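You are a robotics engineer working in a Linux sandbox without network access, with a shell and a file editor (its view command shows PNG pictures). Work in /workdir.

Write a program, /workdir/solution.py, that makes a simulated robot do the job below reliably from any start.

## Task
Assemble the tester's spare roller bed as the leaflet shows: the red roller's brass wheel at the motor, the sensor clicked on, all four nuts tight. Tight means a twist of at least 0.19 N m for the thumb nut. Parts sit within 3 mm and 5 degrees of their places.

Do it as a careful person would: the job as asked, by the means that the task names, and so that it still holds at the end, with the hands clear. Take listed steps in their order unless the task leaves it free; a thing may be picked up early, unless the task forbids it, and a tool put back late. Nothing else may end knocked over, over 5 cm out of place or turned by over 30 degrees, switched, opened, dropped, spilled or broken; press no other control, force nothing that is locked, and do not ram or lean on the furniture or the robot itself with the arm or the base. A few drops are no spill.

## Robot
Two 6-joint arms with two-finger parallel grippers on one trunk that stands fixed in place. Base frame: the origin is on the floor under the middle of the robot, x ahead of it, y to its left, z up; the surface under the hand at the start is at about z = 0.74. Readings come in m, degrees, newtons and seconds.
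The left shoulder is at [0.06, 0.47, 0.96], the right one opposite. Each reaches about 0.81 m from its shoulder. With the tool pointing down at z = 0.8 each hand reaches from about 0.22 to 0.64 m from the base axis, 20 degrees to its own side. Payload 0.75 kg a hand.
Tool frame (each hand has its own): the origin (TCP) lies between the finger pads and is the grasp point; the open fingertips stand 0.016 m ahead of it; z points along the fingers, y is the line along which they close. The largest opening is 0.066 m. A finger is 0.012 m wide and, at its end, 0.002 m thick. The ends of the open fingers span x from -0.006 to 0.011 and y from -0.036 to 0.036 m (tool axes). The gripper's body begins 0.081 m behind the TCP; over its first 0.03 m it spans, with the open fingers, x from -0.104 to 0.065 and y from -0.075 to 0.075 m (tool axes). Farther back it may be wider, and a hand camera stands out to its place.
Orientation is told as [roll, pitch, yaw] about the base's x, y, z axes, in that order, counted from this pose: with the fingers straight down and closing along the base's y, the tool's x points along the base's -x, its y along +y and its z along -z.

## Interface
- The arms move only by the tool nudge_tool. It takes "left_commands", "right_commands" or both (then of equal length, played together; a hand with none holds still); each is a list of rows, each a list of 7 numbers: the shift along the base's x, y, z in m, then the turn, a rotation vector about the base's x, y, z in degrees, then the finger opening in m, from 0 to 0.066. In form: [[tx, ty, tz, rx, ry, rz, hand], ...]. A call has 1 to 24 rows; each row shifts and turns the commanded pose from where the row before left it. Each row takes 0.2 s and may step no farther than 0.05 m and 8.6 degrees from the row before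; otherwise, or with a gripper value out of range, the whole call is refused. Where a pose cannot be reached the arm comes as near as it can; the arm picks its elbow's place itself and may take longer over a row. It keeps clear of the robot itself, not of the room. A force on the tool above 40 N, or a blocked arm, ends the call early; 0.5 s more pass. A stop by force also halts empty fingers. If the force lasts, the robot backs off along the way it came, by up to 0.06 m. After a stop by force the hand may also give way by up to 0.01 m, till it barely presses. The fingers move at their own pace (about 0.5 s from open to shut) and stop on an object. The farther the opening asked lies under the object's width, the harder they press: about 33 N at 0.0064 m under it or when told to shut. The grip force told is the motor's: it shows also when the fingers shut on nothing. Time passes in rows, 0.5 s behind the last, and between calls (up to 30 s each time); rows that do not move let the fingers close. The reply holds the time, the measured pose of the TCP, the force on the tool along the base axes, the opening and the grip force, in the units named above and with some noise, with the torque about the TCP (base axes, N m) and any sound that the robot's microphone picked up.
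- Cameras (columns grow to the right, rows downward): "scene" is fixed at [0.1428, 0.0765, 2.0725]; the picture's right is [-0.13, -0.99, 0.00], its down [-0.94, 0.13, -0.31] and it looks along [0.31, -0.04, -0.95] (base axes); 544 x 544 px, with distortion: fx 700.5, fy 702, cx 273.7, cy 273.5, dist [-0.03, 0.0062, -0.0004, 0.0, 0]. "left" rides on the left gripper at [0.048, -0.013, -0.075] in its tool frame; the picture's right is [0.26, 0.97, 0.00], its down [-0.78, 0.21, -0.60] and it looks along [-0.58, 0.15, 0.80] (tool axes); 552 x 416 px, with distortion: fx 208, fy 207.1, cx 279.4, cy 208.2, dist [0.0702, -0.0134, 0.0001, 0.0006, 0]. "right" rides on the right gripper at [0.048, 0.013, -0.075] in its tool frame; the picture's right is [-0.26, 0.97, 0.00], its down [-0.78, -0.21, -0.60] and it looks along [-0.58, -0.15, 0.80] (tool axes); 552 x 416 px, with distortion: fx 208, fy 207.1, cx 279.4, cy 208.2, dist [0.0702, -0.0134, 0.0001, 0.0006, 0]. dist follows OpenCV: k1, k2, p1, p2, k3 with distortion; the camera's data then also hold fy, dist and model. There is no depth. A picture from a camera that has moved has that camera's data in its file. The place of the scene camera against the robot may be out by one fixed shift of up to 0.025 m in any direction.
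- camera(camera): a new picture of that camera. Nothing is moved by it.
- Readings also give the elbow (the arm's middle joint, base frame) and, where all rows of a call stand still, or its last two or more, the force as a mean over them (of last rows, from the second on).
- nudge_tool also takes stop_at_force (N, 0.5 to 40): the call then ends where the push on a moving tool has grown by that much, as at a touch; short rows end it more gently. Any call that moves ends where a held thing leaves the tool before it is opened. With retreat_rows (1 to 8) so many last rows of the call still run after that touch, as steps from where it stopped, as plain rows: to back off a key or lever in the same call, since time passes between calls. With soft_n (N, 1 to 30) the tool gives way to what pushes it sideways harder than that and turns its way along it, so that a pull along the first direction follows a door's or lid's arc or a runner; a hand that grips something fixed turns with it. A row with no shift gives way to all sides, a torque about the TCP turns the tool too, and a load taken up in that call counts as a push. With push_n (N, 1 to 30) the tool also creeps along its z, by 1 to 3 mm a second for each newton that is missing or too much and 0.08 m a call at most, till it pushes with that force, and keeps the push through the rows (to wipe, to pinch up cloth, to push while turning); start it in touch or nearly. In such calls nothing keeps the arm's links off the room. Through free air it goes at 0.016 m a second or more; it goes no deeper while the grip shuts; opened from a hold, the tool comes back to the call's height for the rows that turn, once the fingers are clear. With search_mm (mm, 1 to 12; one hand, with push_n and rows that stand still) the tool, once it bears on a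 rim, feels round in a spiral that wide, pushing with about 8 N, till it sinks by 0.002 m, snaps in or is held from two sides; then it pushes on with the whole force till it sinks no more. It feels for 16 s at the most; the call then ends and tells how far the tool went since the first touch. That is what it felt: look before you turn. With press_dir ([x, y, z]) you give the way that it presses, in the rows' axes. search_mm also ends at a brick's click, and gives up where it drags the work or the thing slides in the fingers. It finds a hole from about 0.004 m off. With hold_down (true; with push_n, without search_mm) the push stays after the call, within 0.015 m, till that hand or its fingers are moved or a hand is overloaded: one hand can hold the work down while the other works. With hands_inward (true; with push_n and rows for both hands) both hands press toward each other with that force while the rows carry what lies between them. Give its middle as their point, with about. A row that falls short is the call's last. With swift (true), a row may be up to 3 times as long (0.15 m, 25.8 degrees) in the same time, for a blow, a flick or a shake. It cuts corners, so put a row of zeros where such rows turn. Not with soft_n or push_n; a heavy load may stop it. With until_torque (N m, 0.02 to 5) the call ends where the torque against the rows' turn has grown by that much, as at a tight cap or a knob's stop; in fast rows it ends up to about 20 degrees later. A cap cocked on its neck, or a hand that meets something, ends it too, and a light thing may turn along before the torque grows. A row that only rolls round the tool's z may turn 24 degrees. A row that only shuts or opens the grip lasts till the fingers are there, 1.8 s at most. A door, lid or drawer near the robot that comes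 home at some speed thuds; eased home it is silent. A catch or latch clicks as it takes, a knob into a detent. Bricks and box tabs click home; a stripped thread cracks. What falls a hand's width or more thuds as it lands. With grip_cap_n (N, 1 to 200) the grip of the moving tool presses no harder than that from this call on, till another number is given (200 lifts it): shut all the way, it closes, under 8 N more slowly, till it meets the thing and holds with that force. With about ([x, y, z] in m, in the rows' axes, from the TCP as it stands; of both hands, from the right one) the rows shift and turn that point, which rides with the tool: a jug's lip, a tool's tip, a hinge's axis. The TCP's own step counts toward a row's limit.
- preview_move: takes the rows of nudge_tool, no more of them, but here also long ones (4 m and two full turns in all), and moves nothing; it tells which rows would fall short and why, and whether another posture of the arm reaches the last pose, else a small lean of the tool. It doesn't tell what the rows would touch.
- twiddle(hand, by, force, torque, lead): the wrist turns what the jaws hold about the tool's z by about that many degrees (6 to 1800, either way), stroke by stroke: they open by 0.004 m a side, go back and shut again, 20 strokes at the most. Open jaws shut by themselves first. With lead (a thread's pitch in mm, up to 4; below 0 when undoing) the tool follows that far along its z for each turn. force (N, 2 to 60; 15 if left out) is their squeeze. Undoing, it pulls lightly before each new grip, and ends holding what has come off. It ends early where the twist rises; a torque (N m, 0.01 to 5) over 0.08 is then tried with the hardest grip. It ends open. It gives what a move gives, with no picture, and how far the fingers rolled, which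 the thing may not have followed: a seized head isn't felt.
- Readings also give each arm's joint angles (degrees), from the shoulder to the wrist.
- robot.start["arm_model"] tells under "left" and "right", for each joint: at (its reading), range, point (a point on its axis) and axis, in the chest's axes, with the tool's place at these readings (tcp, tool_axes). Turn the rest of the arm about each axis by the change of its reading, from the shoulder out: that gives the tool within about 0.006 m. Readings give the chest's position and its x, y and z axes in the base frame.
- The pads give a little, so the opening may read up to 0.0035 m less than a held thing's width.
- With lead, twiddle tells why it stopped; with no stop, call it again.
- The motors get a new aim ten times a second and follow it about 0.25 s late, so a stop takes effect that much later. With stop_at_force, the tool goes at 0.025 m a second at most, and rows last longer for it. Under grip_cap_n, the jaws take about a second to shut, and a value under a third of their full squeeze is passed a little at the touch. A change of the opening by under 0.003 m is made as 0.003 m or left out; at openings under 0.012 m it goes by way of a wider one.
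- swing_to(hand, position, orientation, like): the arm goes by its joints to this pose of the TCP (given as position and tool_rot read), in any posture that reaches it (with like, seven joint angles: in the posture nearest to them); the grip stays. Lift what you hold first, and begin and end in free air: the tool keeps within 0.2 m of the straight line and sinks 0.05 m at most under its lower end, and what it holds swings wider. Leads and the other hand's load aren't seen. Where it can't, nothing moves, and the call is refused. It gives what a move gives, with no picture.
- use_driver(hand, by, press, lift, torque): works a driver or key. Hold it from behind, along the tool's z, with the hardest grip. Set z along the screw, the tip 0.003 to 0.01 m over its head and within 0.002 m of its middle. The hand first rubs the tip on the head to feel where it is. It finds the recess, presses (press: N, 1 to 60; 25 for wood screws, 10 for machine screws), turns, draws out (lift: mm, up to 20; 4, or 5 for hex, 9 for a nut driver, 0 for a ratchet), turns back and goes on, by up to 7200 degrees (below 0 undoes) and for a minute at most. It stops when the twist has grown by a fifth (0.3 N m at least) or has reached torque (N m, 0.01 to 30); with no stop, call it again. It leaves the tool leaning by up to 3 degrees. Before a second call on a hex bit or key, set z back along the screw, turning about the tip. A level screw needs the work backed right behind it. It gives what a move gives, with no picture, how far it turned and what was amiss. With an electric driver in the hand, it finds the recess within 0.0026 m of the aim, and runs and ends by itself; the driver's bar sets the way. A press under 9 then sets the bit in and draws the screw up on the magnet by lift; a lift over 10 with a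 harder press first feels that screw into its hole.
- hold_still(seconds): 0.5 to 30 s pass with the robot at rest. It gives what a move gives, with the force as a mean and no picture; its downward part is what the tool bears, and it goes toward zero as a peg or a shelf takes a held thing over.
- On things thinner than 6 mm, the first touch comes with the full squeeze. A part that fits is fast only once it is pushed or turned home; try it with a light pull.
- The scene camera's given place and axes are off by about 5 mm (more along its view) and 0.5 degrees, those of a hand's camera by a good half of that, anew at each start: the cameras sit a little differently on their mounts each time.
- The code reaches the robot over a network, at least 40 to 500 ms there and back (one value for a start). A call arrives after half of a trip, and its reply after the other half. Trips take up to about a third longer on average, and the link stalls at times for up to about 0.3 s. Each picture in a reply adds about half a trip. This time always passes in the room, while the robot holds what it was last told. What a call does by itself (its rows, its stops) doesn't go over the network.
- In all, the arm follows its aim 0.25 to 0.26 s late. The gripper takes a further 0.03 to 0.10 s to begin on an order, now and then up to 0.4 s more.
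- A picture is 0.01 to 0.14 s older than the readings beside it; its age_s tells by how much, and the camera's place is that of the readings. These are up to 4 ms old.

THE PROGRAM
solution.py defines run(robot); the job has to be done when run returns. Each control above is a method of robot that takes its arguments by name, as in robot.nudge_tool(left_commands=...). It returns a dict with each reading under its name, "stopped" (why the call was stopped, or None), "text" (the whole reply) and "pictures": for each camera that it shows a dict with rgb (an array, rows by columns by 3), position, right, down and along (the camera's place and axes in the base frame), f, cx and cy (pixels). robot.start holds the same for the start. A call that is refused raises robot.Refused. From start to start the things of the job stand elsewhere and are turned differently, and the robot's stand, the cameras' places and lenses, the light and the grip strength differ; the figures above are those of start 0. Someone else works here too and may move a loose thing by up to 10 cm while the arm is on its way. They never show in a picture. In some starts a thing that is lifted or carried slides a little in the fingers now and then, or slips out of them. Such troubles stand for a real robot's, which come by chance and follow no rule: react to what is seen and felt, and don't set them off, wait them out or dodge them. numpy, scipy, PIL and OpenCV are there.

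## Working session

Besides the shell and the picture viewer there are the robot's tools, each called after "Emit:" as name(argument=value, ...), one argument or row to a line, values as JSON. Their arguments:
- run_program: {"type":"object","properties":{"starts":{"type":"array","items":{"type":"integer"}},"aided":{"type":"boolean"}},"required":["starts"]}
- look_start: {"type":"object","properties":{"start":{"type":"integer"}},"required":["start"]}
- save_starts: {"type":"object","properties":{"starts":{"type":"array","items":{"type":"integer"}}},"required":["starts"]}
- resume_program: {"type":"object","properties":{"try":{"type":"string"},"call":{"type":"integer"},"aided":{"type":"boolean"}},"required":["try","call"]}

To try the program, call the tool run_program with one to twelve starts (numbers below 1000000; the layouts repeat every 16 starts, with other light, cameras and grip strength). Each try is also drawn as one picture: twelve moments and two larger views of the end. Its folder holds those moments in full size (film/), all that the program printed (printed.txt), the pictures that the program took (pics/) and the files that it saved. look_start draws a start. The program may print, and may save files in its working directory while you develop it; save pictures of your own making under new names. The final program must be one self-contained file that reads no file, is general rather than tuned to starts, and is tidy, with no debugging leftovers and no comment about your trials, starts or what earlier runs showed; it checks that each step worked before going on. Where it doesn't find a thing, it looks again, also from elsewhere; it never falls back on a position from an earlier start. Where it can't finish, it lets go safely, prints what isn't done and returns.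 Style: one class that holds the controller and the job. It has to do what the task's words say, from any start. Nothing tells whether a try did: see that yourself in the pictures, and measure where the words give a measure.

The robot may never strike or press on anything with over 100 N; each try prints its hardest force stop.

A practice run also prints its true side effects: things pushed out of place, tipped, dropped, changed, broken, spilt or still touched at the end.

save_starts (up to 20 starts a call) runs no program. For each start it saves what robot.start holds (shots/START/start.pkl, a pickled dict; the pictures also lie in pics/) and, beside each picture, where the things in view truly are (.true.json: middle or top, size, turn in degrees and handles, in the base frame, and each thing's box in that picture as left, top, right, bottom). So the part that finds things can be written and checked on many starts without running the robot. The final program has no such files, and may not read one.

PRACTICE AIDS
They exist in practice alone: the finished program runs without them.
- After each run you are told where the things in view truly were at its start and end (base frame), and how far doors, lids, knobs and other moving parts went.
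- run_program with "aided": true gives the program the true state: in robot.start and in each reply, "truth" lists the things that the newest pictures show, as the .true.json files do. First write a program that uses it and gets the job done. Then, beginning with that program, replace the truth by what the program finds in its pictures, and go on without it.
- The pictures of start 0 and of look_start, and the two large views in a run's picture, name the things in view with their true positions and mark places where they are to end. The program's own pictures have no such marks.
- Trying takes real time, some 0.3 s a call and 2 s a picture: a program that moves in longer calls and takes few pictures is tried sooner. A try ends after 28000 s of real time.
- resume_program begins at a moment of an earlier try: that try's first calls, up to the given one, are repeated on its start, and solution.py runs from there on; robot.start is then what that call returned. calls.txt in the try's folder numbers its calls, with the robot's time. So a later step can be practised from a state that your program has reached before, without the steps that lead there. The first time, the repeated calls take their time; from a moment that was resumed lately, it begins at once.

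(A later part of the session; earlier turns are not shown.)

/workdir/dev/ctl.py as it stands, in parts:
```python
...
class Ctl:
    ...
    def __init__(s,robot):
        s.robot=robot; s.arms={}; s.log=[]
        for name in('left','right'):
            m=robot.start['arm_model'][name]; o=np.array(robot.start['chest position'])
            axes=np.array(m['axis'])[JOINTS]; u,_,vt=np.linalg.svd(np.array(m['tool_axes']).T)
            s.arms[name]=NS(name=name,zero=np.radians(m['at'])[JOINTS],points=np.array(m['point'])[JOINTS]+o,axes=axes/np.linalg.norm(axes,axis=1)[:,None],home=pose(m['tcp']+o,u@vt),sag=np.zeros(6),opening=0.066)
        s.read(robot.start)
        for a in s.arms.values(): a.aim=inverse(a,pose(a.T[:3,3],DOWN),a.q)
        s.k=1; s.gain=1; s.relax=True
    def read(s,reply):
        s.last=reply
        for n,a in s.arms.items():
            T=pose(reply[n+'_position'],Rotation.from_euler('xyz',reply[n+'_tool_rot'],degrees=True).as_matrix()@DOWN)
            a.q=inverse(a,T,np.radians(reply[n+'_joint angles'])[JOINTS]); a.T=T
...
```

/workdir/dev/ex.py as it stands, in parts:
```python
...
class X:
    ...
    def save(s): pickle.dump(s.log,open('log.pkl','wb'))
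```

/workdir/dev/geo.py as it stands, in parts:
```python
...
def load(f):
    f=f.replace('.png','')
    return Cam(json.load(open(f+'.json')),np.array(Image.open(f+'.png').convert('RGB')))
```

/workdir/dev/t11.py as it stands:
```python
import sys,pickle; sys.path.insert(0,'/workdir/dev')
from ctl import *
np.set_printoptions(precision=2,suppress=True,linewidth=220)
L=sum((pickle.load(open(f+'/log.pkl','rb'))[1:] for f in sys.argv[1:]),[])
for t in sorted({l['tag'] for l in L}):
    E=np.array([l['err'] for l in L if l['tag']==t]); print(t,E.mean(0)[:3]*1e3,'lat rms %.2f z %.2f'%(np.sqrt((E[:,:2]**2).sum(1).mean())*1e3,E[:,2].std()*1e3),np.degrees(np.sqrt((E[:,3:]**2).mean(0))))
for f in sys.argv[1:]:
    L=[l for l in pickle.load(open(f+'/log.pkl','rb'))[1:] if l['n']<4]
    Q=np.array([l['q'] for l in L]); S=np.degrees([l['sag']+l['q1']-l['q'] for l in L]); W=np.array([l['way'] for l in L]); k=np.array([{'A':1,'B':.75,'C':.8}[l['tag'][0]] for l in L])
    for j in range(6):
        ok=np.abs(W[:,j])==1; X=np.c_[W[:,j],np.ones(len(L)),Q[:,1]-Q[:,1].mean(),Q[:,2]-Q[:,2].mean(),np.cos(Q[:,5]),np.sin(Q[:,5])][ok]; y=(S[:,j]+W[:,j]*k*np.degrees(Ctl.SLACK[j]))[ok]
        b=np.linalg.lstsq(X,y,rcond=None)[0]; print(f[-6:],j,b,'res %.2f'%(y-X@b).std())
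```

Emit:
run_program(
  starts=[2,7,12],
)

```text
start 2: the program ran to its end; ended at 410 s after 218 calls; force stops 0; side effects: none; picture: runs/010_start2/film.png
truly, at the start (base frame, m): roller bed frame middle [0.43, 0.048, 0.77], turned -103.0 degrees; drive roller middle [0.549, 0.302, 0.759], turned -82.0 degrees; idle roller middle [0.528, 0.396, 0.759], turned -82.0 degrees; idle roller middle [0.535, 0.349, 0.759], turned -82.0 degrees; idle roller middle [0.548, 0.254, 0.759], turned -82.0 degrees; clamp bar middle [0.53, -0.235, 0.758], turned -90.0 degrees; clamp bar middle [0.58, -0.235, 0.758], turned -90.0 degrees; speed sensor middle [0.455, -0.335, 0.756], turned -90.0 degrees; thumb nut middle [0.465, -0.133, 0.751], turned 90.0 degrees; thumb nut middle [0.443, -0.185, 0.751], turned 90.0 degrees; thumb nut middle [0.467, -0.268, 0.751], turned 48.0 degrees; thumb nut middle [0.303, -0.337, 0.747], turned -54.0 degrees; clamp tray middle [0.51, -0.235, 0.746], turned -90.0 degrees; roller tray middle [0.538, 0.324, 0.748], turned -82.0 degrees
truly, at the end (base frame, m): roller bed frame middle [0.43, 0.048, 0.77], turned -103.0 degrees; drive roller middle [0.549, 0.302, 0.759], turned -82.0 degrees; idle roller middle [0.528, 0.396, 0.759], turned -82.0 degrees; idle roller middle [0.535, 0.349, 0.759], turned -82.0 degrees; idle roller middle [0.548, 0.254, 0.759], turned -82.0 degrees; clamp bar middle [0.53, -0.235, 0.758], turned -90.0 degrees; clamp bar middle [0.58, -0.235, 0.758], turned -90.0 degrees; speed sensor middle [0.455, -0.335, 0.756], turned -90.0 degrees; thumb nut middle [0.465, -0.133, 0.751], turned 90.0 degrees; thumb nut middle [0.443, -0.185, 0.751], turned 90.0 degrees; thumb nut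 middle [0.467, -0.268, 0.751], turned 48.0 degrees; thumb nut middle [0.303, -0.337, 0.747], turned -54.0 degrees; clamp tray middle [0.51, -0.235, 0.746], turned -90.0 degrees; playmat middle [0.486, 0.562, 0.76], its own corners [[0.415, 0.656, 0.745], [0.433, 0.478, 0.746], [0.558, 0.467, 0.778], [0.546, 0.656, 0.745]], 29% lying open; mat tray middle [0.485, 0.565, 0.757], turned -90.0 degrees; roller tray middle [0.538, 0.324, 0.748], turned -82.0 degrees

start 7: the program ran to its end; ended at 383 s after 218 calls; force stops 0; side effects: none; picture: runs/010_start7/film.png
truly, at the start (base frame, m): roller bed frame middle [0.591, 0.05, 0.77], turned -102.0 degrees; drive roller middle [0.559, 0.309, 0.759], turned -90.0 degrees; idle roller middle [0.551, 0.405, 0.759], turned -90.0 degrees; idle roller middle [0.551, 0.357, 0.759], turned -90.0 degrees; idle roller middle [0.552, 0.261, 0.759], turned -90.0 degrees; clamp bar middle [0.58, -0.235, 0.758], turned -90.0 degrees; clamp bar middle [0.642, -0.3, 0.758], turned -99.0 degrees; speed sensor middle [0.505, -0.335, 0.756], turned -90.0 degrees; thumb nut middle [0.515, -0.133, 0.751], turned 90.0 degrees; thumb nut middle [0.493, -0.185, 0.751], turned 90.0 degrees; thumb nut middle [0.372, -0.249, 0.747], turned 130.0 degrees; thumb nut middle [0.31, -0.261, 0.747], turned 9.0 degrees; clamp tray middle [0.56, -0.235, 0.746], turned -90.0 degrees; roller tray middle [0.551, 0.332, 0.748], turned -90.0 degrees
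truly, at the end (base frame, m): roller bed frame middle [0.591, 0.05, 0.77], turned -102.0 degrees; drive roller middle [0.559, 0.309, 0.759], turned -90.0 degrees; idle roller middle [0.551, 0.405, 0.759], turned -90.0 degrees; idle roller middle [0.551, 0.357, 0.759], turned -90.0 degrees; idle roller middle [0.552, 0.261, 0.759], turned -90.0 degrees; clamp bar middle [0.58, -0.235, 0.758], turned -90.0 degrees; clamp bar middle [0.642, -0.3, 0.758], turned -99.0 degrees; speed sensor middle [0.505, -0.335, 0.756], turned -90.0 degrees; thumb nut middle [0.515, -0.133, 0.751], turned 90.0 degrees; thumb nut middle [0.493, -0.185, 0.751], turned 90.0 degrees; thumb nut middle [0.372, -0.249, 0.747], turned 130.0 degrees; thumb nut middle [0.31, -0.261, 0.747], turned 9.0 degrees; playmat middle [0.536, 0.562, 0.76], its own corners [[0.465, 0.656, 0.745], [0.483, 0.478, 0.746], [0.608, 0.467, 0.778], [0.596, 0.656, 0.745]], 29% lying open; clamp tray middle [0.56, -0.235, 0.746], turned -90.0 degrees; mat tray middle [0.535, 0.565, 0.757], turned -90.0 degrees; roller tray middle [0.551, 0.332, 0.748], turned -90.0 degrees

start 12: the program ran to its end; ended at 394 s after 218 calls; force stops 0; side effects: none; picture: runs/010_start12/film.png
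truly, at the start (base frame, m): roller bed frame middle [0.537, 0.038, 0.77], turned 10.0 degrees; drive roller middle [0.561, 0.272, 0.759], turned -93.0 degrees; idle roller middle [0.559, 0.369, 0.759], turned -93.0 degrees; idle roller middle [0.556, 0.321, 0.759], turned -93.0 degrees; idle roller middle [0.551, 0.225, 0.759], turned -93.0 degrees; clamp bar middle [0.517, -0.296, 0.758], turned -75.0 degrees; clamp bar middle [0.633, -0.231, 0.746], turned 87.0 degrees; speed sensor middle [0.307, -0.311, 0.752], turned 171.0 degrees; thumb nut middle [0.465, -0.133, 0.751], turned 90.0 degrees; thumb nut middle [0.443, -0.185, 0.751], turned 90.0 degrees; thumb nut middle [0.309, -0.235, 0.747], turned 48.0 degrees; thumb nut middle [0.362, -0.24, 0.747], turned 172.0 degrees; roller tray middle [0.555, 0.296, 0.748], turned -93.0 degrees; clamp tray middle [0.51, -0.235, 0.746], turned -90.0 degrees
truly, at the end (base frame, m): roller bed frame middle [0.537, 0.038, 0.77], turned 10.0 degrees; drive roller middle [0.561, 0.272, 0.759], turned -93.0 degrees; idle roller middle [0.559, 0.369, 0.759], turned -93.0 degrees; idle roller middle [0.556, 0.321, 0.759], turned -93.0 degrees; idle roller middle [0.551, 0.225, 0.759], turned -93.0 degrees; clamp bar middle [0.517, -0.296, 0.758], turned -75.0 degrees; clamp bar middle [0.633, -0.231, 0.746], turned 87.0 degrees; speed sensor middle [0.307, -0.311, 0.752], turned 171.0 degrees; thumb nut middle [0.465, -0.133, 0.751], turned 90.0 degrees; thumb nut middle [0.443, -0.185, 0.751], turned 90.0 degrees; thumb nut middle [0.309, -0.235, 0.747], turned 48.0 degrees; thumb nut middle [0.362, -0.24, 0.747], turned 172.0 degrees; clamp tray middle [0.51, -0.235, 0.746], turned -90.0 degrees; playmat middle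 [0.486, 0.562, 0.76], its own corners [[0.415, 0.656, 0.745], [0.432, 0.479, 0.746], [0.558, 0.467, 0.778], [0.546, 0.656, 0.745]], 29% lying open; mat tray middle [0.485, 0.565, 0.757], turned -90.0 degrees; roller tray middle [0.555, 0.296, 0.748], turned -93.0 degrees
```

```bash
cd /workdir; python3 dev/t11.py runs/010_*
```

```text
Adown0 [-0.44 -0.13 -0.67] lat rms 1.14 z 1.18 [0.15 0.17 0.1 ]
Adown1 [-0.37 -0.06 -0.3 ] lat rms 0.85 z 1.60 [0.12 0.1  0.1 ]
Adown2 [-0.44 -0.21  0.38] lat rms 1.00 z 1.24 [0.12 0.15 0.12]
Afar0 [-0.41 -0.69 -0.14] lat rms 2.68 z 3.88 [0.45 0.47 0.22]
Afar1 [-0.33  0.26 -2.32] lat rms 1.61 z 3.80 [0.3  0.31 0.23]
Afar2 [ 0.    0.06 -1.44] lat rms 1.29 z 2.65 [0.23 0.23 0.12]
Aside0 [-0.16 -0.08 -0.43] lat rms 0.87 z 2.66 [0.17 0.23 0.14]
Aside1 [-0.07  0.04 -0.46] lat rms 0.75 z 2.05 [0.14 0.17 0.1 ]
Aside2 [-0.05  0.06 -0.62] lat rms 0.76 z 2.10 [0.14 0.2  0.12]
Bdown0 [-0.02  0.11  1.62] lat rms 0.92 z 2.02 [0.21 0.2  0.16]
Bdown1 [-0.06 -0.15  1.76] lat rms 0.78 z 1.49 [0.15 0.24 0.13]
Bdown2 [ 0.01 -0.16  1.83] lat rms 1.00 z 1.37 [0.17 0.26 0.14]
Bfar0 [ 0.2   0.16 -0.42] lat rms 1.75 z 2.48 [0.18 0.26 0.18]
Bfar1 [ 0.21 -0.04 -1.71] lat rms 1.23 z 4.33 [0.26 0.23 0.15]
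Bfar2 [ 0.1  -0.11 -0.47] lat rms 1.04 z 2.95 [0.21 0.21 0.13]
Bside0 [-0.27 -0.18 -1.48] lat rms 1.08 z 3.67 [0.23 0.24 0.13]
Bside1 [-0.14 -0.3  -0.83] lat rms 1.01 z 2.71 [0.23 0.26 0.13]
Bside2 [ 0.17  0.02 -0.27] lat rms 0.80 z 2.02 [0.15 0.14 0.13]
Cdown0 [0.17 0.27 0.66] lat rms 0.88 z 1.59 [0.22 0.14 0.13]
Cdown1 [0.18 0.42 0.98] lat rms 0.83 z 1.15 [0.25 0.19 0.11]
Cdown2 [-0.19 -0.08  0.43] lat rms 0.76 z 1.72 [0.15 0.2  0.14]
Cfar0 [-0.77 -0.9   0.26] lat rms 2.90 z 3.15 [0.35 0.31 0.26]
Cfar1 [0.36 0.55 0.22] lat rms 1.72 z 2.12 [0.2  0.27 0.16]
Cfar2 [0.27 0.5  0.06] lat rms 1.66 z 2.12 [0.18 0.25 0.19]
Cside0 [ 0.12  0.2  -0.26] lat rms 1.27 z 1.92 [0.15 0.22 0.16]
Cside1 [ 0.21  0.26 -0.36] lat rms 1.00 z 1.64 [0.17 0.12 0.1 ]
Cside2 [ 0.03  0.03 -0.32] lat rms 0.69 z 1.56 [0.15 0.16 0.13]
tart12 0 [ 0.21  0.12  0.19  0.23  0.1  -0.14] res 0.11
tart12 1 [ 0.82 -0.57  1.04  1.58  0.27  0.21] res 0.24
tart12 2 [ 0.42  0.21 -7.54 -4.8  -0.24 -0.41] res 0.30
tart12 3 [ 0.14 -0.04  1.16  0.71 -0.2   0.22] res 0.11
tart12 4 [ 0.26 -1.3   5.35  3.01  0.25  0.47] res 0.27
tart12 5 [ 0.23  0.38 -1.02 -0.39  0.28 -0.15] res 0.19
start2 0 [ 0.21  0.02  0.78  0.53  0.1  -0.04] res 0.12
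start2 1 [ 0.83 -0.89  3.46  3.09 -0.14  0.14] res 0.32
start2 2 [  0.47   0.9  -14.36  -9.21   0.03  -0.22] res 0.47
start2 3 [ 0.11  0.04 -0.08 -0.05 -0.37  0.21] res 0.09
start2 4 [ 0.3  -1.52  7.46  4.47  0.15  0.36] res 0.31
start2 5 [ 0.21  0.01 -0.24  0.06  0.32 -0.1 ] res 0.19
start7 0 [ 0.17 -0.18  0.5   0.17 -0.04 -0.05] res 0.14
start7 1 [ 0.84 -0.46  1.94  1.8   0.12  0.  ] res 0.29
start7 2 [ 0.45  0.02 -8.2  -4.76 -0.25 -0.05] res 0.43
start7 3 [ 0.13  0.02  0.14  0.05 -0.25  0.12] res 0.13
start7 4 [ 0.22 -1.16  3.52  1.71  0.23  0.26] res 0.27
start7 5 [ 0.24 -0.01 -0.31 -0.12  0.37 -0.1 ] res 0.18
```

```bash
cd /workdir; mkdir -p src; cat > src/a_geometry.py <<'E'
"""Assembles the spare roller bed: sensor, four rollers, two clamp bars, four thumb nuts.

Parts are located by fitting their edges to the pictures. The bed's frame also serves as the
calibration target for both arms and the scene camera. Poses are 4 x 4 matrices in metres.
"""
from itertools import product
from types import SimpleNamespace as Record

import cv2
import numpy as np
from scipy.spatial import ConvexHull
from scipy.spatial.transform import Rotation

MM = 0.001
TABLE = 0.74
PLATE_TOP = TABLE + 12 * MM
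DOWN = np.diag([-1.0, 1.0, -1.0])
UP = np.array([0.0, 0.0, 1.0])


# Poses

def pose(p=(0, 0, 0), R=None):
    T = np.eye(4)
    T[:3, 3] = p
    if R is not None:
        T[:3, :3] = R
    return T


def turn(vector):
    return cv2.Rodrigues(np.array(vector, float))[0]


def yawed(angle):
    return turn([0, 0, angle])


def heading(v):
    return np.arctan2(v[1], v[0])


def wrap(angle, period=2 * np.pi):
    return (angle + period / 2) % period - period / 2


def unit(v):
    return v / np.linalg.norm(v, axis=-1, keepdims=True)


def squared_up(axes):
    """The rotation whose columns are nearest to these axes."""
    u, _, vt = np.linalg.svd(np.transpose(axes))
    return u @ vt


def inv(T):
    return pose(-T[:3, :3].T @ T[:3, 3], T[:3, :3].T)


def carry(T, points):
    return np.asarray(points, float) @ T[:3, :3].T + T[:3, 3]


def twist(x):
    return pose(x[:3], turn(x[3:]))


def untwist(T):
    return np.r_[T[:3, 3], Rotation.from_matrix(T[:3, :3]).as_rotvec()]


def gap(A, B):
    """The shift and the turn, in base axes, that lead from pose A to pose B."""
    return untwist(pose(B[:3, 3] - A[:3, 3], B[:3, :3] @ A[:3, :3].T))


def spread(mm, degrees, about=None):
    """Covariance of a pose that is uncertain along and about the axes of `about`."""
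    sigma = np.r_[np.broadcast_to(mm, 3) * MM, np.radians(np.broadcast_to(degrees, 3))]
    A = np.eye(6)
    if about is not None:
        A[:3, :3] = A[3:, 3:] = about[:3, :3]
        A[:3, 3:] = np.cross(about[:3, 3], about[:3, :3].T).T
    return A @ np.diag(sigma ** 2) @ A.T


def forward(arm, q):
    """The tool's pose and Jacobian at joint angles q."""
    R, t, axes, points = np.eye(3), np.zeros(3), [], []
    for axis, point, angle in zip(arm.axes, arm.points, q - arm.zero):
        axes.append(R @ axis)
        points.append(R @ point + t)
        R = R @ turn(axis * angle)
        t = points[-1] - R @ point
    T = pose(t, R) @ arm.home
    return T, np.vstack([np.cross(axes, T[:3, 3] - points).T, np.transpose(axes)])


def inverse(arm, goal, q):
    """The joint angles next to q that bring the tool to the goal."""
    for _ in range(30):
        T, J = forward(arm, q)
        error = gap(T, goal)
        if np.abs(error).max() < 1e-6:
            break
        step = np.linalg.solve(J.T @ J + 1e-6 * np.eye(6), J.T @ error)
        q = q + step * min(1, 0.4 / np.abs(step).max())
    return q


E
cat > src/b_models.py <<'E'
# Shapes, given in millimetres: edge samples to match, and convex solids that hide them

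def new_shape(step):
    return Record(step=step, points=[], tangents=[], rods=[], solids=[])


def between(a, b, count):
    return a + np.outer((np.arange(count) + 0.5) / count, b - a)


def add_line(shape, a, b):
    a, b = np.array(a, float), np.array(b, float)
    count = max(1, round(np.linalg.norm(b - a) / shape.step))
    shape.points += list(between(a, b, count))
    shape.tangents += [unit(b - a)] * count


def add_prism(shape, outline, depth):
    near = np.array(outline, float)
    far = near + depth
    for i in range(len(near)):
        add_line(shape, near[i - 1], near[i])
        add_line(shape, far[i - 1], far[i])
        add_line(shape, near[i], far[i])


def add_box(shape, xs, ys, zs):
    add_prism(shape, [(xs[i], ys[j], zs[0]) for i, j in ((0, 0), (1, 0), (1, 1), (0, 1))],
              (0, 0, zs[1] - zs[0]))
    shape.solids.append(list(product(xs, ys, zs)))


def circle(centre, axis, radius, count):
    u = unit(np.cross(axis, (1.0, 0, 0)))
    angles = 2 * np.pi * (np.arange(count) + 0.5) / count
    spokes = np.outer(np.cos(angles), u) + np.outer(np.sin(angles), np.cross(axis, u))
    return centre + radius * spokes, np.cross(axis, spokes)


def add_circle(shape, centre, radius, axis=UP):
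    points, tangents = circle(centre, axis, radius, max(16, int(2 * np.pi * radius / shape.step)))
    shape.points += list(points)
    shape.tangents += list(tangents)


def add_rod(shape, a, b, radius):
    a, b = np.array(a, float), np.array(b, float)
    axis = unit(b - a)
    for end in (a, b):
        add_circle(shape, end, radius, axis)
    count = max(2, int(np.linalg.norm(b - a) / shape.step))
    shape.rods.append((between(a, b, count) * MM, axis, radius * MM))
    shape.solids.append(np.vstack([circle(end, axis, radius, 12)[0] for end in (a, b)]))


def finished(shape):
    shape.points, shape.tangents = np.array(shape.points) * MM, np.array(shape.tangents)
    shape.solids = [np.array(solid) * MM for solid in shape.solids]
    faces = [np.unique(ConvexHull(solid).equations.round(7), axis=0) for solid in shape.solids]
    most = max(map(len, faces))
    shape.planes = np.array([f[np.arange(most) % len(f)] for f in faces], np.float32)
    return shape


RAIL_Y, RAIL_TOP, STUD_X, STUD_TOP, AXLE_Z = 61, 27, 98, 47, 18.7
NOTCHES = (-67, -33, 33, 67)


def frame_shape():
    """Origin on the plate under the sensor's peg; the motor is at -x on the +y side."""
    shape = new_shape(3)
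    add_box(shape, (-114, 114), (-77.2, 114), (-11, 0))
    sides = [-109.8] + [x + s * 8.55 for x in NOTCHES for s in (-1, 1)] + [109.8]
    teeth = [[(a, 10.6), (a, 25.2), (a + 1.2, RAIL_TOP), (b - 1.2, RAIL_TOP), (b, 25.2), (b, 10.6)]
             for a, b in zip(sides[::2], sides[1::2])]
    foot = [(sides[-1], 0), (sides[0], 0)]
    for y in (-RAIL_Y, RAIL_Y):
        add_prism(shape, [(x, y - 8, z) for x, z in foot + sum(teeth, [])[1:-1]], (0, 16, 0))
        for outline in teeth + [foot + [teeth[0][0], teeth[-1][-1]]]:
            shape.solids.append([(x, y + s, z) for x, z in outline for s in (-8, 8)])
        for x in (-STUD_X, STUD_X):
            add_rod(shape, (x, y, RAIL_TOP), (x, y, STUD_TOP - 1.1), 3.8)
            add_circle(shape, (x, y, STUD_TOP + 0.1), 2.9)
    add_box(shape, (-3.9, 3.9), (-7, 7), (0, 6.1))
    add_box(shape, (-3, 3), (-6, 6), (6.1, 8))
    add_rod(shape, (-86.2, 82.9, 19), (-86.2, 110.9, 19), 11.8)
    add_rod(shape, (-86.2, 71.8, 19), (-86.2, 80.2, 19), 5.3)
    return finished(shape)


def sensor_shape():
    """Origin in the middle of the top."""
    shape = new_shape(2)
    add_box(shape, (-9.7, 9.7), (-14.8, 14.8), (-23.3, 0))
    for y in (-7, 7):
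        add_circle(shape, (0, y, 0.55), 3.25)
    return finished(shape)


def roller_shape(wheel):
    """Origin in the middle of the body, the axis along y, the brass wheel at +y."""
    shape = new_shape(3)
    add_rod(shape, (0, -49.8, 0), (0, 49.8, 0), 10)
    for s in (-1, 1):
        add_rod(shape, (0, s * 53.6, 0), (0, s * 63.2, 0), 7.9)
    if wheel:
        add_rod(shape, (0, 72, 0), (0, 79.8, 0), 11.9)
    return finished(shape)


def bar_shape():
    """Origin in the middle of the top, the length along x."""
    shape = new_shape(4)
    add_box(shape, (-109.9, 109.9), (-8, 8), (-11.6, 0))
    for x in (-STUD_X, STUD_X):
        add_circle(shape, (x, 0, 0), 4.55)
    return finished(shape)


def nut_shape():
    """Origin in the middle of the top; the narrow collar is underneath."""
    shape = new_shape(2)
    add_rod(shape, (0, 0, -9.4), (0, 0, 0), 12.6)
    add_rod(shape, (0, 0, -15), (0, 0, -9.4), 8)
    add_circle(shape, (0, 0, 0), 4.1)
    return finished(shape)


def finger_shape(opening):
    """Both fingers in the tool's frame."""
    tip, heel = (9.1, 0.4, 17), (-0.7, 0, 15.8)
    bend, root, back = (-10.4, 2.7, -10.8), (-22.8, 6.1, -45.3), (18.2, 23.6, -31.5)
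    apex, kink, corner = (2.5, 2.05, -1.5), (9.8, 5.4, -37), (-16.9, 7.3, -55.6)
    edges = ((tip, heel), (heel, bend), (bend, root), (tip, back), (apex, kink), (apex, corner),
             ((2, 7.5, -55.6), corner))
    wedge = [tip, heel, bend, root, back, (18, 5, -31.5), (-24, 7, -58), (-10, 24, -31.5)]
    knuckle = [(x, y, z) for x, z in ((18, -31), (24, -37), (26, -46), (22, -54), (0, -50))
               for y in (6, 28)]
    base = list(product((-24, 18), (7, 30), (-56, -72)))
    shape = new_shape(2.5)
    for side in (-1, 1):
        def placed(points):
            return (np.array(points) + (0, opening / MM / 2, 0)) * (1, side, 1)
        for edge in edges:
            a, b = placed(edge)
            add_line(shape, a, a + (b - a) * (0.8 if edge[1] is back else 1))
        shape.solids += [placed(solid) for solid in (wedge, knuckle, base)]
    return finished(shape)


E
cat > src/c_vision.py <<'E'
# Fitting a shape's edges to a picture

def make_view(picture):
    rgb = np.asarray(picture["rgb"])
    axes = [picture[name] for name in ("right", "down", "along")]
    return Record(
        T=pose(picture["position"], squared_up(axes)), rgb=rgb,
        image=cv2.GaussianBlur(np.sqrt(rgb.astype(np.float32) / 255 + 0.02), (0, 0), 0.6),
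        focus=np.array([picture["f"], picture.get("fy", picture["f"])]),
        centre=np.array([picture["cx"], picture["cy"]]),
        distortion=picture.get("dist", (0, 0, 0, 0, 0)), free=np.ones(rgb.shape[:2], bool))


def project(view, points):
    depth = np.maximum(points[..., 2], MM)
    x, y = points[..., 0] / depth, points[..., 1] / depth
    r = np.minimum(x * x + y * y, 3.3)
    k1, k2, p1, p2, k3 = view.distortion
    gain = 1 + r * (k1 + r * (k2 + r * k3))
    bent = [x * gain + 2 * p1 * x * y + p2 * (r + 2 * x * x),
            y * gain + p1 * (r + 2 * y * y) + 2 * p2 * x * y]
    return np.stack(bent, -1) * view.focus + view.centre


def sample(image, pixels):
    pixels = pixels.astype(np.float32)
    return cv2.remap(image, pixels[..., 0], pixels[..., 1], cv2.INTER_LINEAR,
                     borderMode=cv2.BORDER_REPLICATE)


def is_free(view, pixels):
    height, width = view.free.shape
    u, v = np.moveaxis(np.rint(np.clip(pixels, 0, (width - 1, height - 1))).astype(int), -1, 0)
    return (u > 2) & (u < width - 3) & (v > 2) & (v < height - 3) & view.free[v, u]


def cover(view, shape, T):
    """Marks what a shape hides in the view, so that nothing is matched there."""
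    mask = np.zeros(view.free.shape, np.uint8)
    for solid in shape.solids:
        corners = carry(T, solid)
        points = np.vstack([corners, ((corners[:, None] + corners) / 2).reshape(-1, 3)])
        pixels = project(view, points[points[:, 2] > 5 * MM]).clip(-2000, 2000)
        if len(pixels) > 2:
            cv2.fillConvexPoly(mask, cv2.convexHull(np.rint(pixels).astype(np.int32)), 1)
    view.free = view.free & (cv2.dilate(mask, np.ones((7, 7), np.uint8)) == 0)


def hidden(shape, eye, points):
    """Which points lie behind one of the shape's solids, seen from the eye."""
    normals, offsets = shape.planes[..., :3].reshape(-1, 3), shape.planes[..., 3].ravel() + 1e-4
    a = normals @ eye.astype(np.float32) + offsets
    b = points.astype(np.float32) @ normals.T + offsets
    with np.errstate(divide="ignore", invalid="ignore"):
        t = a / (a - b)
    size = (len(points),) + shape.planes.shape[:2]
    enter = np.where(a > 0, np.where(b > 0, 2, t), 0).reshape(size).max(2)
    leave = np.where((a <= 0) & (b > 0), t, 1).reshape(size).min(2)
    return (enter < leave).any(1)


def visible_edges(shape, T, others=()):
    """Edge samples of a shape at T in the camera; `others` are shapes in its own frame."""
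    eye = inv(T)[:3, 3]
    points, tangents = [shape.points], [shape.tangents]
    for spine, axis, radius in shape.rods:
        sight = eye - spine[0]
        sight -= axis * (sight @ axis)
        ratio = radius / max(np.linalg.norm(sight), radius)
        if ratio < 0.8:
            side = np.cross(axis, unit(sight)) * np.sqrt(1 - ratio ** 2)
            points += [spine + radius * (unit(sight) * ratio + s * side) for s in (-1, 1)]
            tangents.append(np.tile(axis, (2 * len(spine), 1)))
    points, tangents = np.concatenate(points), np.concatenate(tangents)
    for other, place in [(shape, pose()), *others]:
        back = inv(place)
        seen = ~hidden(other, carry(back, eye), carry(back, points))
        points, tangents = points[seen], tangents[seen]
    return points, tangents


def in_picture(view, T, points, tangents):
    """The samples that show in the view, with their pixels and edge normals."""
    ahead = carry(T, points)
    pixels = project(view, ahead)
    along = project(view, ahead + 1e-4 * tangents @ T[:3, :3].T) - pixels
    long_enough = np.linalg.norm(along, axis=1) * ahead[:, 2] > 0.2e-4 * view.focus[0]
    shown = is_free(view, pixels) & (ahead[:, 2] > 0.015) & long_enough
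    return points[shown], pixels[shown], unit(along[shown])[:, ::-1] * (-1, 1)


def match_edges(view, pixels, normals, sigma):
    """For each sample, the offset of the likeliest edge along its normal, and its weight."""
    reach = np.ceil(2.5 * sigma) + 2
    steps = np.arange(-reach, reach + 0.1, 0.5)
    lines = pixels[:, None] + normals[:, None] * steps[:, None]
    along = (normals[:, ::-1] * (1, -1))[:, None]
    profile = sum(sample(view.image, lines + k * along) for k in (-1, 0, 1)) / 3
    slope = np.linalg.norm(profile[:, 2:] - profile[:, :-2], axis=2)
    a, b, c = slope[:, :-2], slope[:, 1:-1], slope[:, 2:]
    offset = steps[2:-2] + 0.25 * (a - c) / np.minimum(a - 2 * b + c, -1e-9)
    weight = ((b >= a) & (b > c)) * b * b / (b * b + 0.025 ** 2)
    weight = weight * np.exp(-0.5 * (offset / sigma) ** 2)
    best = np.arange(len(pixels)), weight.argmax(1)
    return offset[best], weight[best]


def refine(view, shape, T, guess, doubt, others=(), sigmas=(3, 2, 1.5, 1, 0.7, 0.7)):
    """Pulls the pose T onto the nearest edges, held back by the guess and its covariance."""
    prior = np.linalg.inv(doubt)
    for i, sigma in enumerate(sigmas):
        if i % 2 == 0:
            edges = visible_edges(shape, T, others)
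        points, pixels, normals = in_picture(view, T, *edges)
        if len(points) < 10:
            return Record(T=T, doubt=doubt, score=0, support=0)
        offset, weight = match_edges(view, pixels, normals, sigma)
        moved = project(view, carry(T, points[:, None] + 1e-5 * np.eye(3))) - pixels[:, None]
        slope = np.einsum("nkj,nj->nk", moved, normals) * 1e5
        J = np.c_[slope, np.cross(points, slope)]
        weighted = J.T * weight / (2 * sigma) ** 2
        information = weighted @ J + prior
        pull = weighted @ offset - prior @ untwist(inv(guess) @ T)
        T = T @ twist(np.linalg.solve(information, pull))
    return Record(T=T, doubt=np.linalg.inv(information), score=weight.mean(), support=weight.sum())


def edge_maps(image, free, blur, floor=0.025):
    """Edge strength in eight directions, widened by `blur` pixels."""
    gx, gy = (cv2.Sobel(image, cv2.CV_32F, k, 1 - k, scale=1 / 8) for k in (1, 0))
    xx, yy, xy = (gx * gx).sum(2), (gy * gy).sum(2), (gx * gy).sum(2)
    strength = (xx + yy) / (xx + yy + floor ** 2) * free
    double_angle = np.arctan2(2 * xy, xx - yy)
    maps = []
    for k in range(8):
        edges = (strength * np.exp(4 * np.cos(double_angle - k * np.pi / 4) - 4)).astype(np.float32)
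        edges = cv2.dilate(edges, np.ones((blur // 2 * 2 + 1,) * 2, np.uint8))
        edges = cv2.GaussianBlur(edges, (0, 0), blur / 2)
        maps.append(edges - 0.7 * cv2.GaussianBlur(edges, (0, 0), 3 * blur))
    return np.array(maps)


def direction_of(normals):
    return np.rint(heading(normals.T) * 8 / np.pi).astype(int) % 8


def search(view, shape, guess, doubt, others=(), keep=5):
    """The best fit of a shape among poses drawn around the guess."""
    random = np.random.default_rng(0)
    points, _, normals = in_picture(view, guess, *visible_edges(shape, guess, others))
    fits = [refine(view, shape, guess, guess, doubt, others)]
    if len(points) < 10:
        return fits[0]
    chosen = random.permutation(len(points))[:250]
    points, directions = points[chosen], direction_of(normals[chosen])
    maps, root = edge_maps(view.image, view.free, 4), np.linalg.cholesky(doubt)

    def rate(draws):
        x = draws @ root.T
        turned = points @ Rotation.from_rotvec(x[:, 3:]).as_matrix().transpose(0, 2, 1)
        pixels = project(view, carry(guess, turned + x[:, None, :3]))
        at = np.rint(pixels.clip(0, np.subtract(view.free.shape[::-1], 1))).astype(int)
        return maps[directions, at[..., 1], at[..., 0]].mean(1) - 0.002 * (draws ** 2).sum(1)

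    draws = random.normal(size=(3000, 6)) * 1.2
    for scatter, best in ((0.3, 60), (0.12, 30)):
        draws = draws[np.argsort(-rate(draws))[:best]]
        brood = draws[:, None] + random.normal(size=(best, 40, 6)) * scatter
        brood[:, 0] = draws
        draws = brood[np.arange(best), rate(brood.reshape(-1, 6)).reshape(best, 40).argmax(1)]
    tried = [project(view, carry(fits[0].T, points))]
    for draw in draws[np.argsort(-rate(draws))]:
        T = guess @ twist(root @ draw)
        pixels = project(view, carry(T, points))
        if len(fits) <= keep and all(np.abs(pixels - p).sum(1).mean() > 3 for p in tried):
            tried.append(pixels)
            fits.append(refine(view, shape, T, guess, doubt, others))
    return max(fits, key=lambda fit: fit.support * fit.score)


E
cat > dev/t15.py <<'E'
import pickle,json
exec(''.join(open('/workdir/src/'+f).read() for f in('a_geometry.py','b_models.py','c_vision.py')))
from PIL import Image
ims=[]
for st in (0,1,3,6,7,9,10,11,13):
    s=pickle.load(open(f'shots/{st}/start.pkl','rb')); v=make_view(s['pictures']['scene'])
    x,y=np.meshgrid(0.8-np.arange(350)*0.002,0.62-np.arange(620)*0.002,indexing='ij')
    uv=project(v,carry(inv(v.T),np.stack([x,y,x*0+0.75],-1))); im=sample(v.rgb,uv)*is_free(v,uv)[...,None]; im[(np.abs(x-0.2)<0.001)|(np.abs(x-0.7)<0.001)]=(255,0,0); ims.append(im.astype(np.uint8))
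Image.fromarray(np.vstack([np.hstack(ims[i:i+3]) for i in range(0,9,3)])).save('pics/a.png')
E
python3 dev/t15.py
```

```text
(no output)
```

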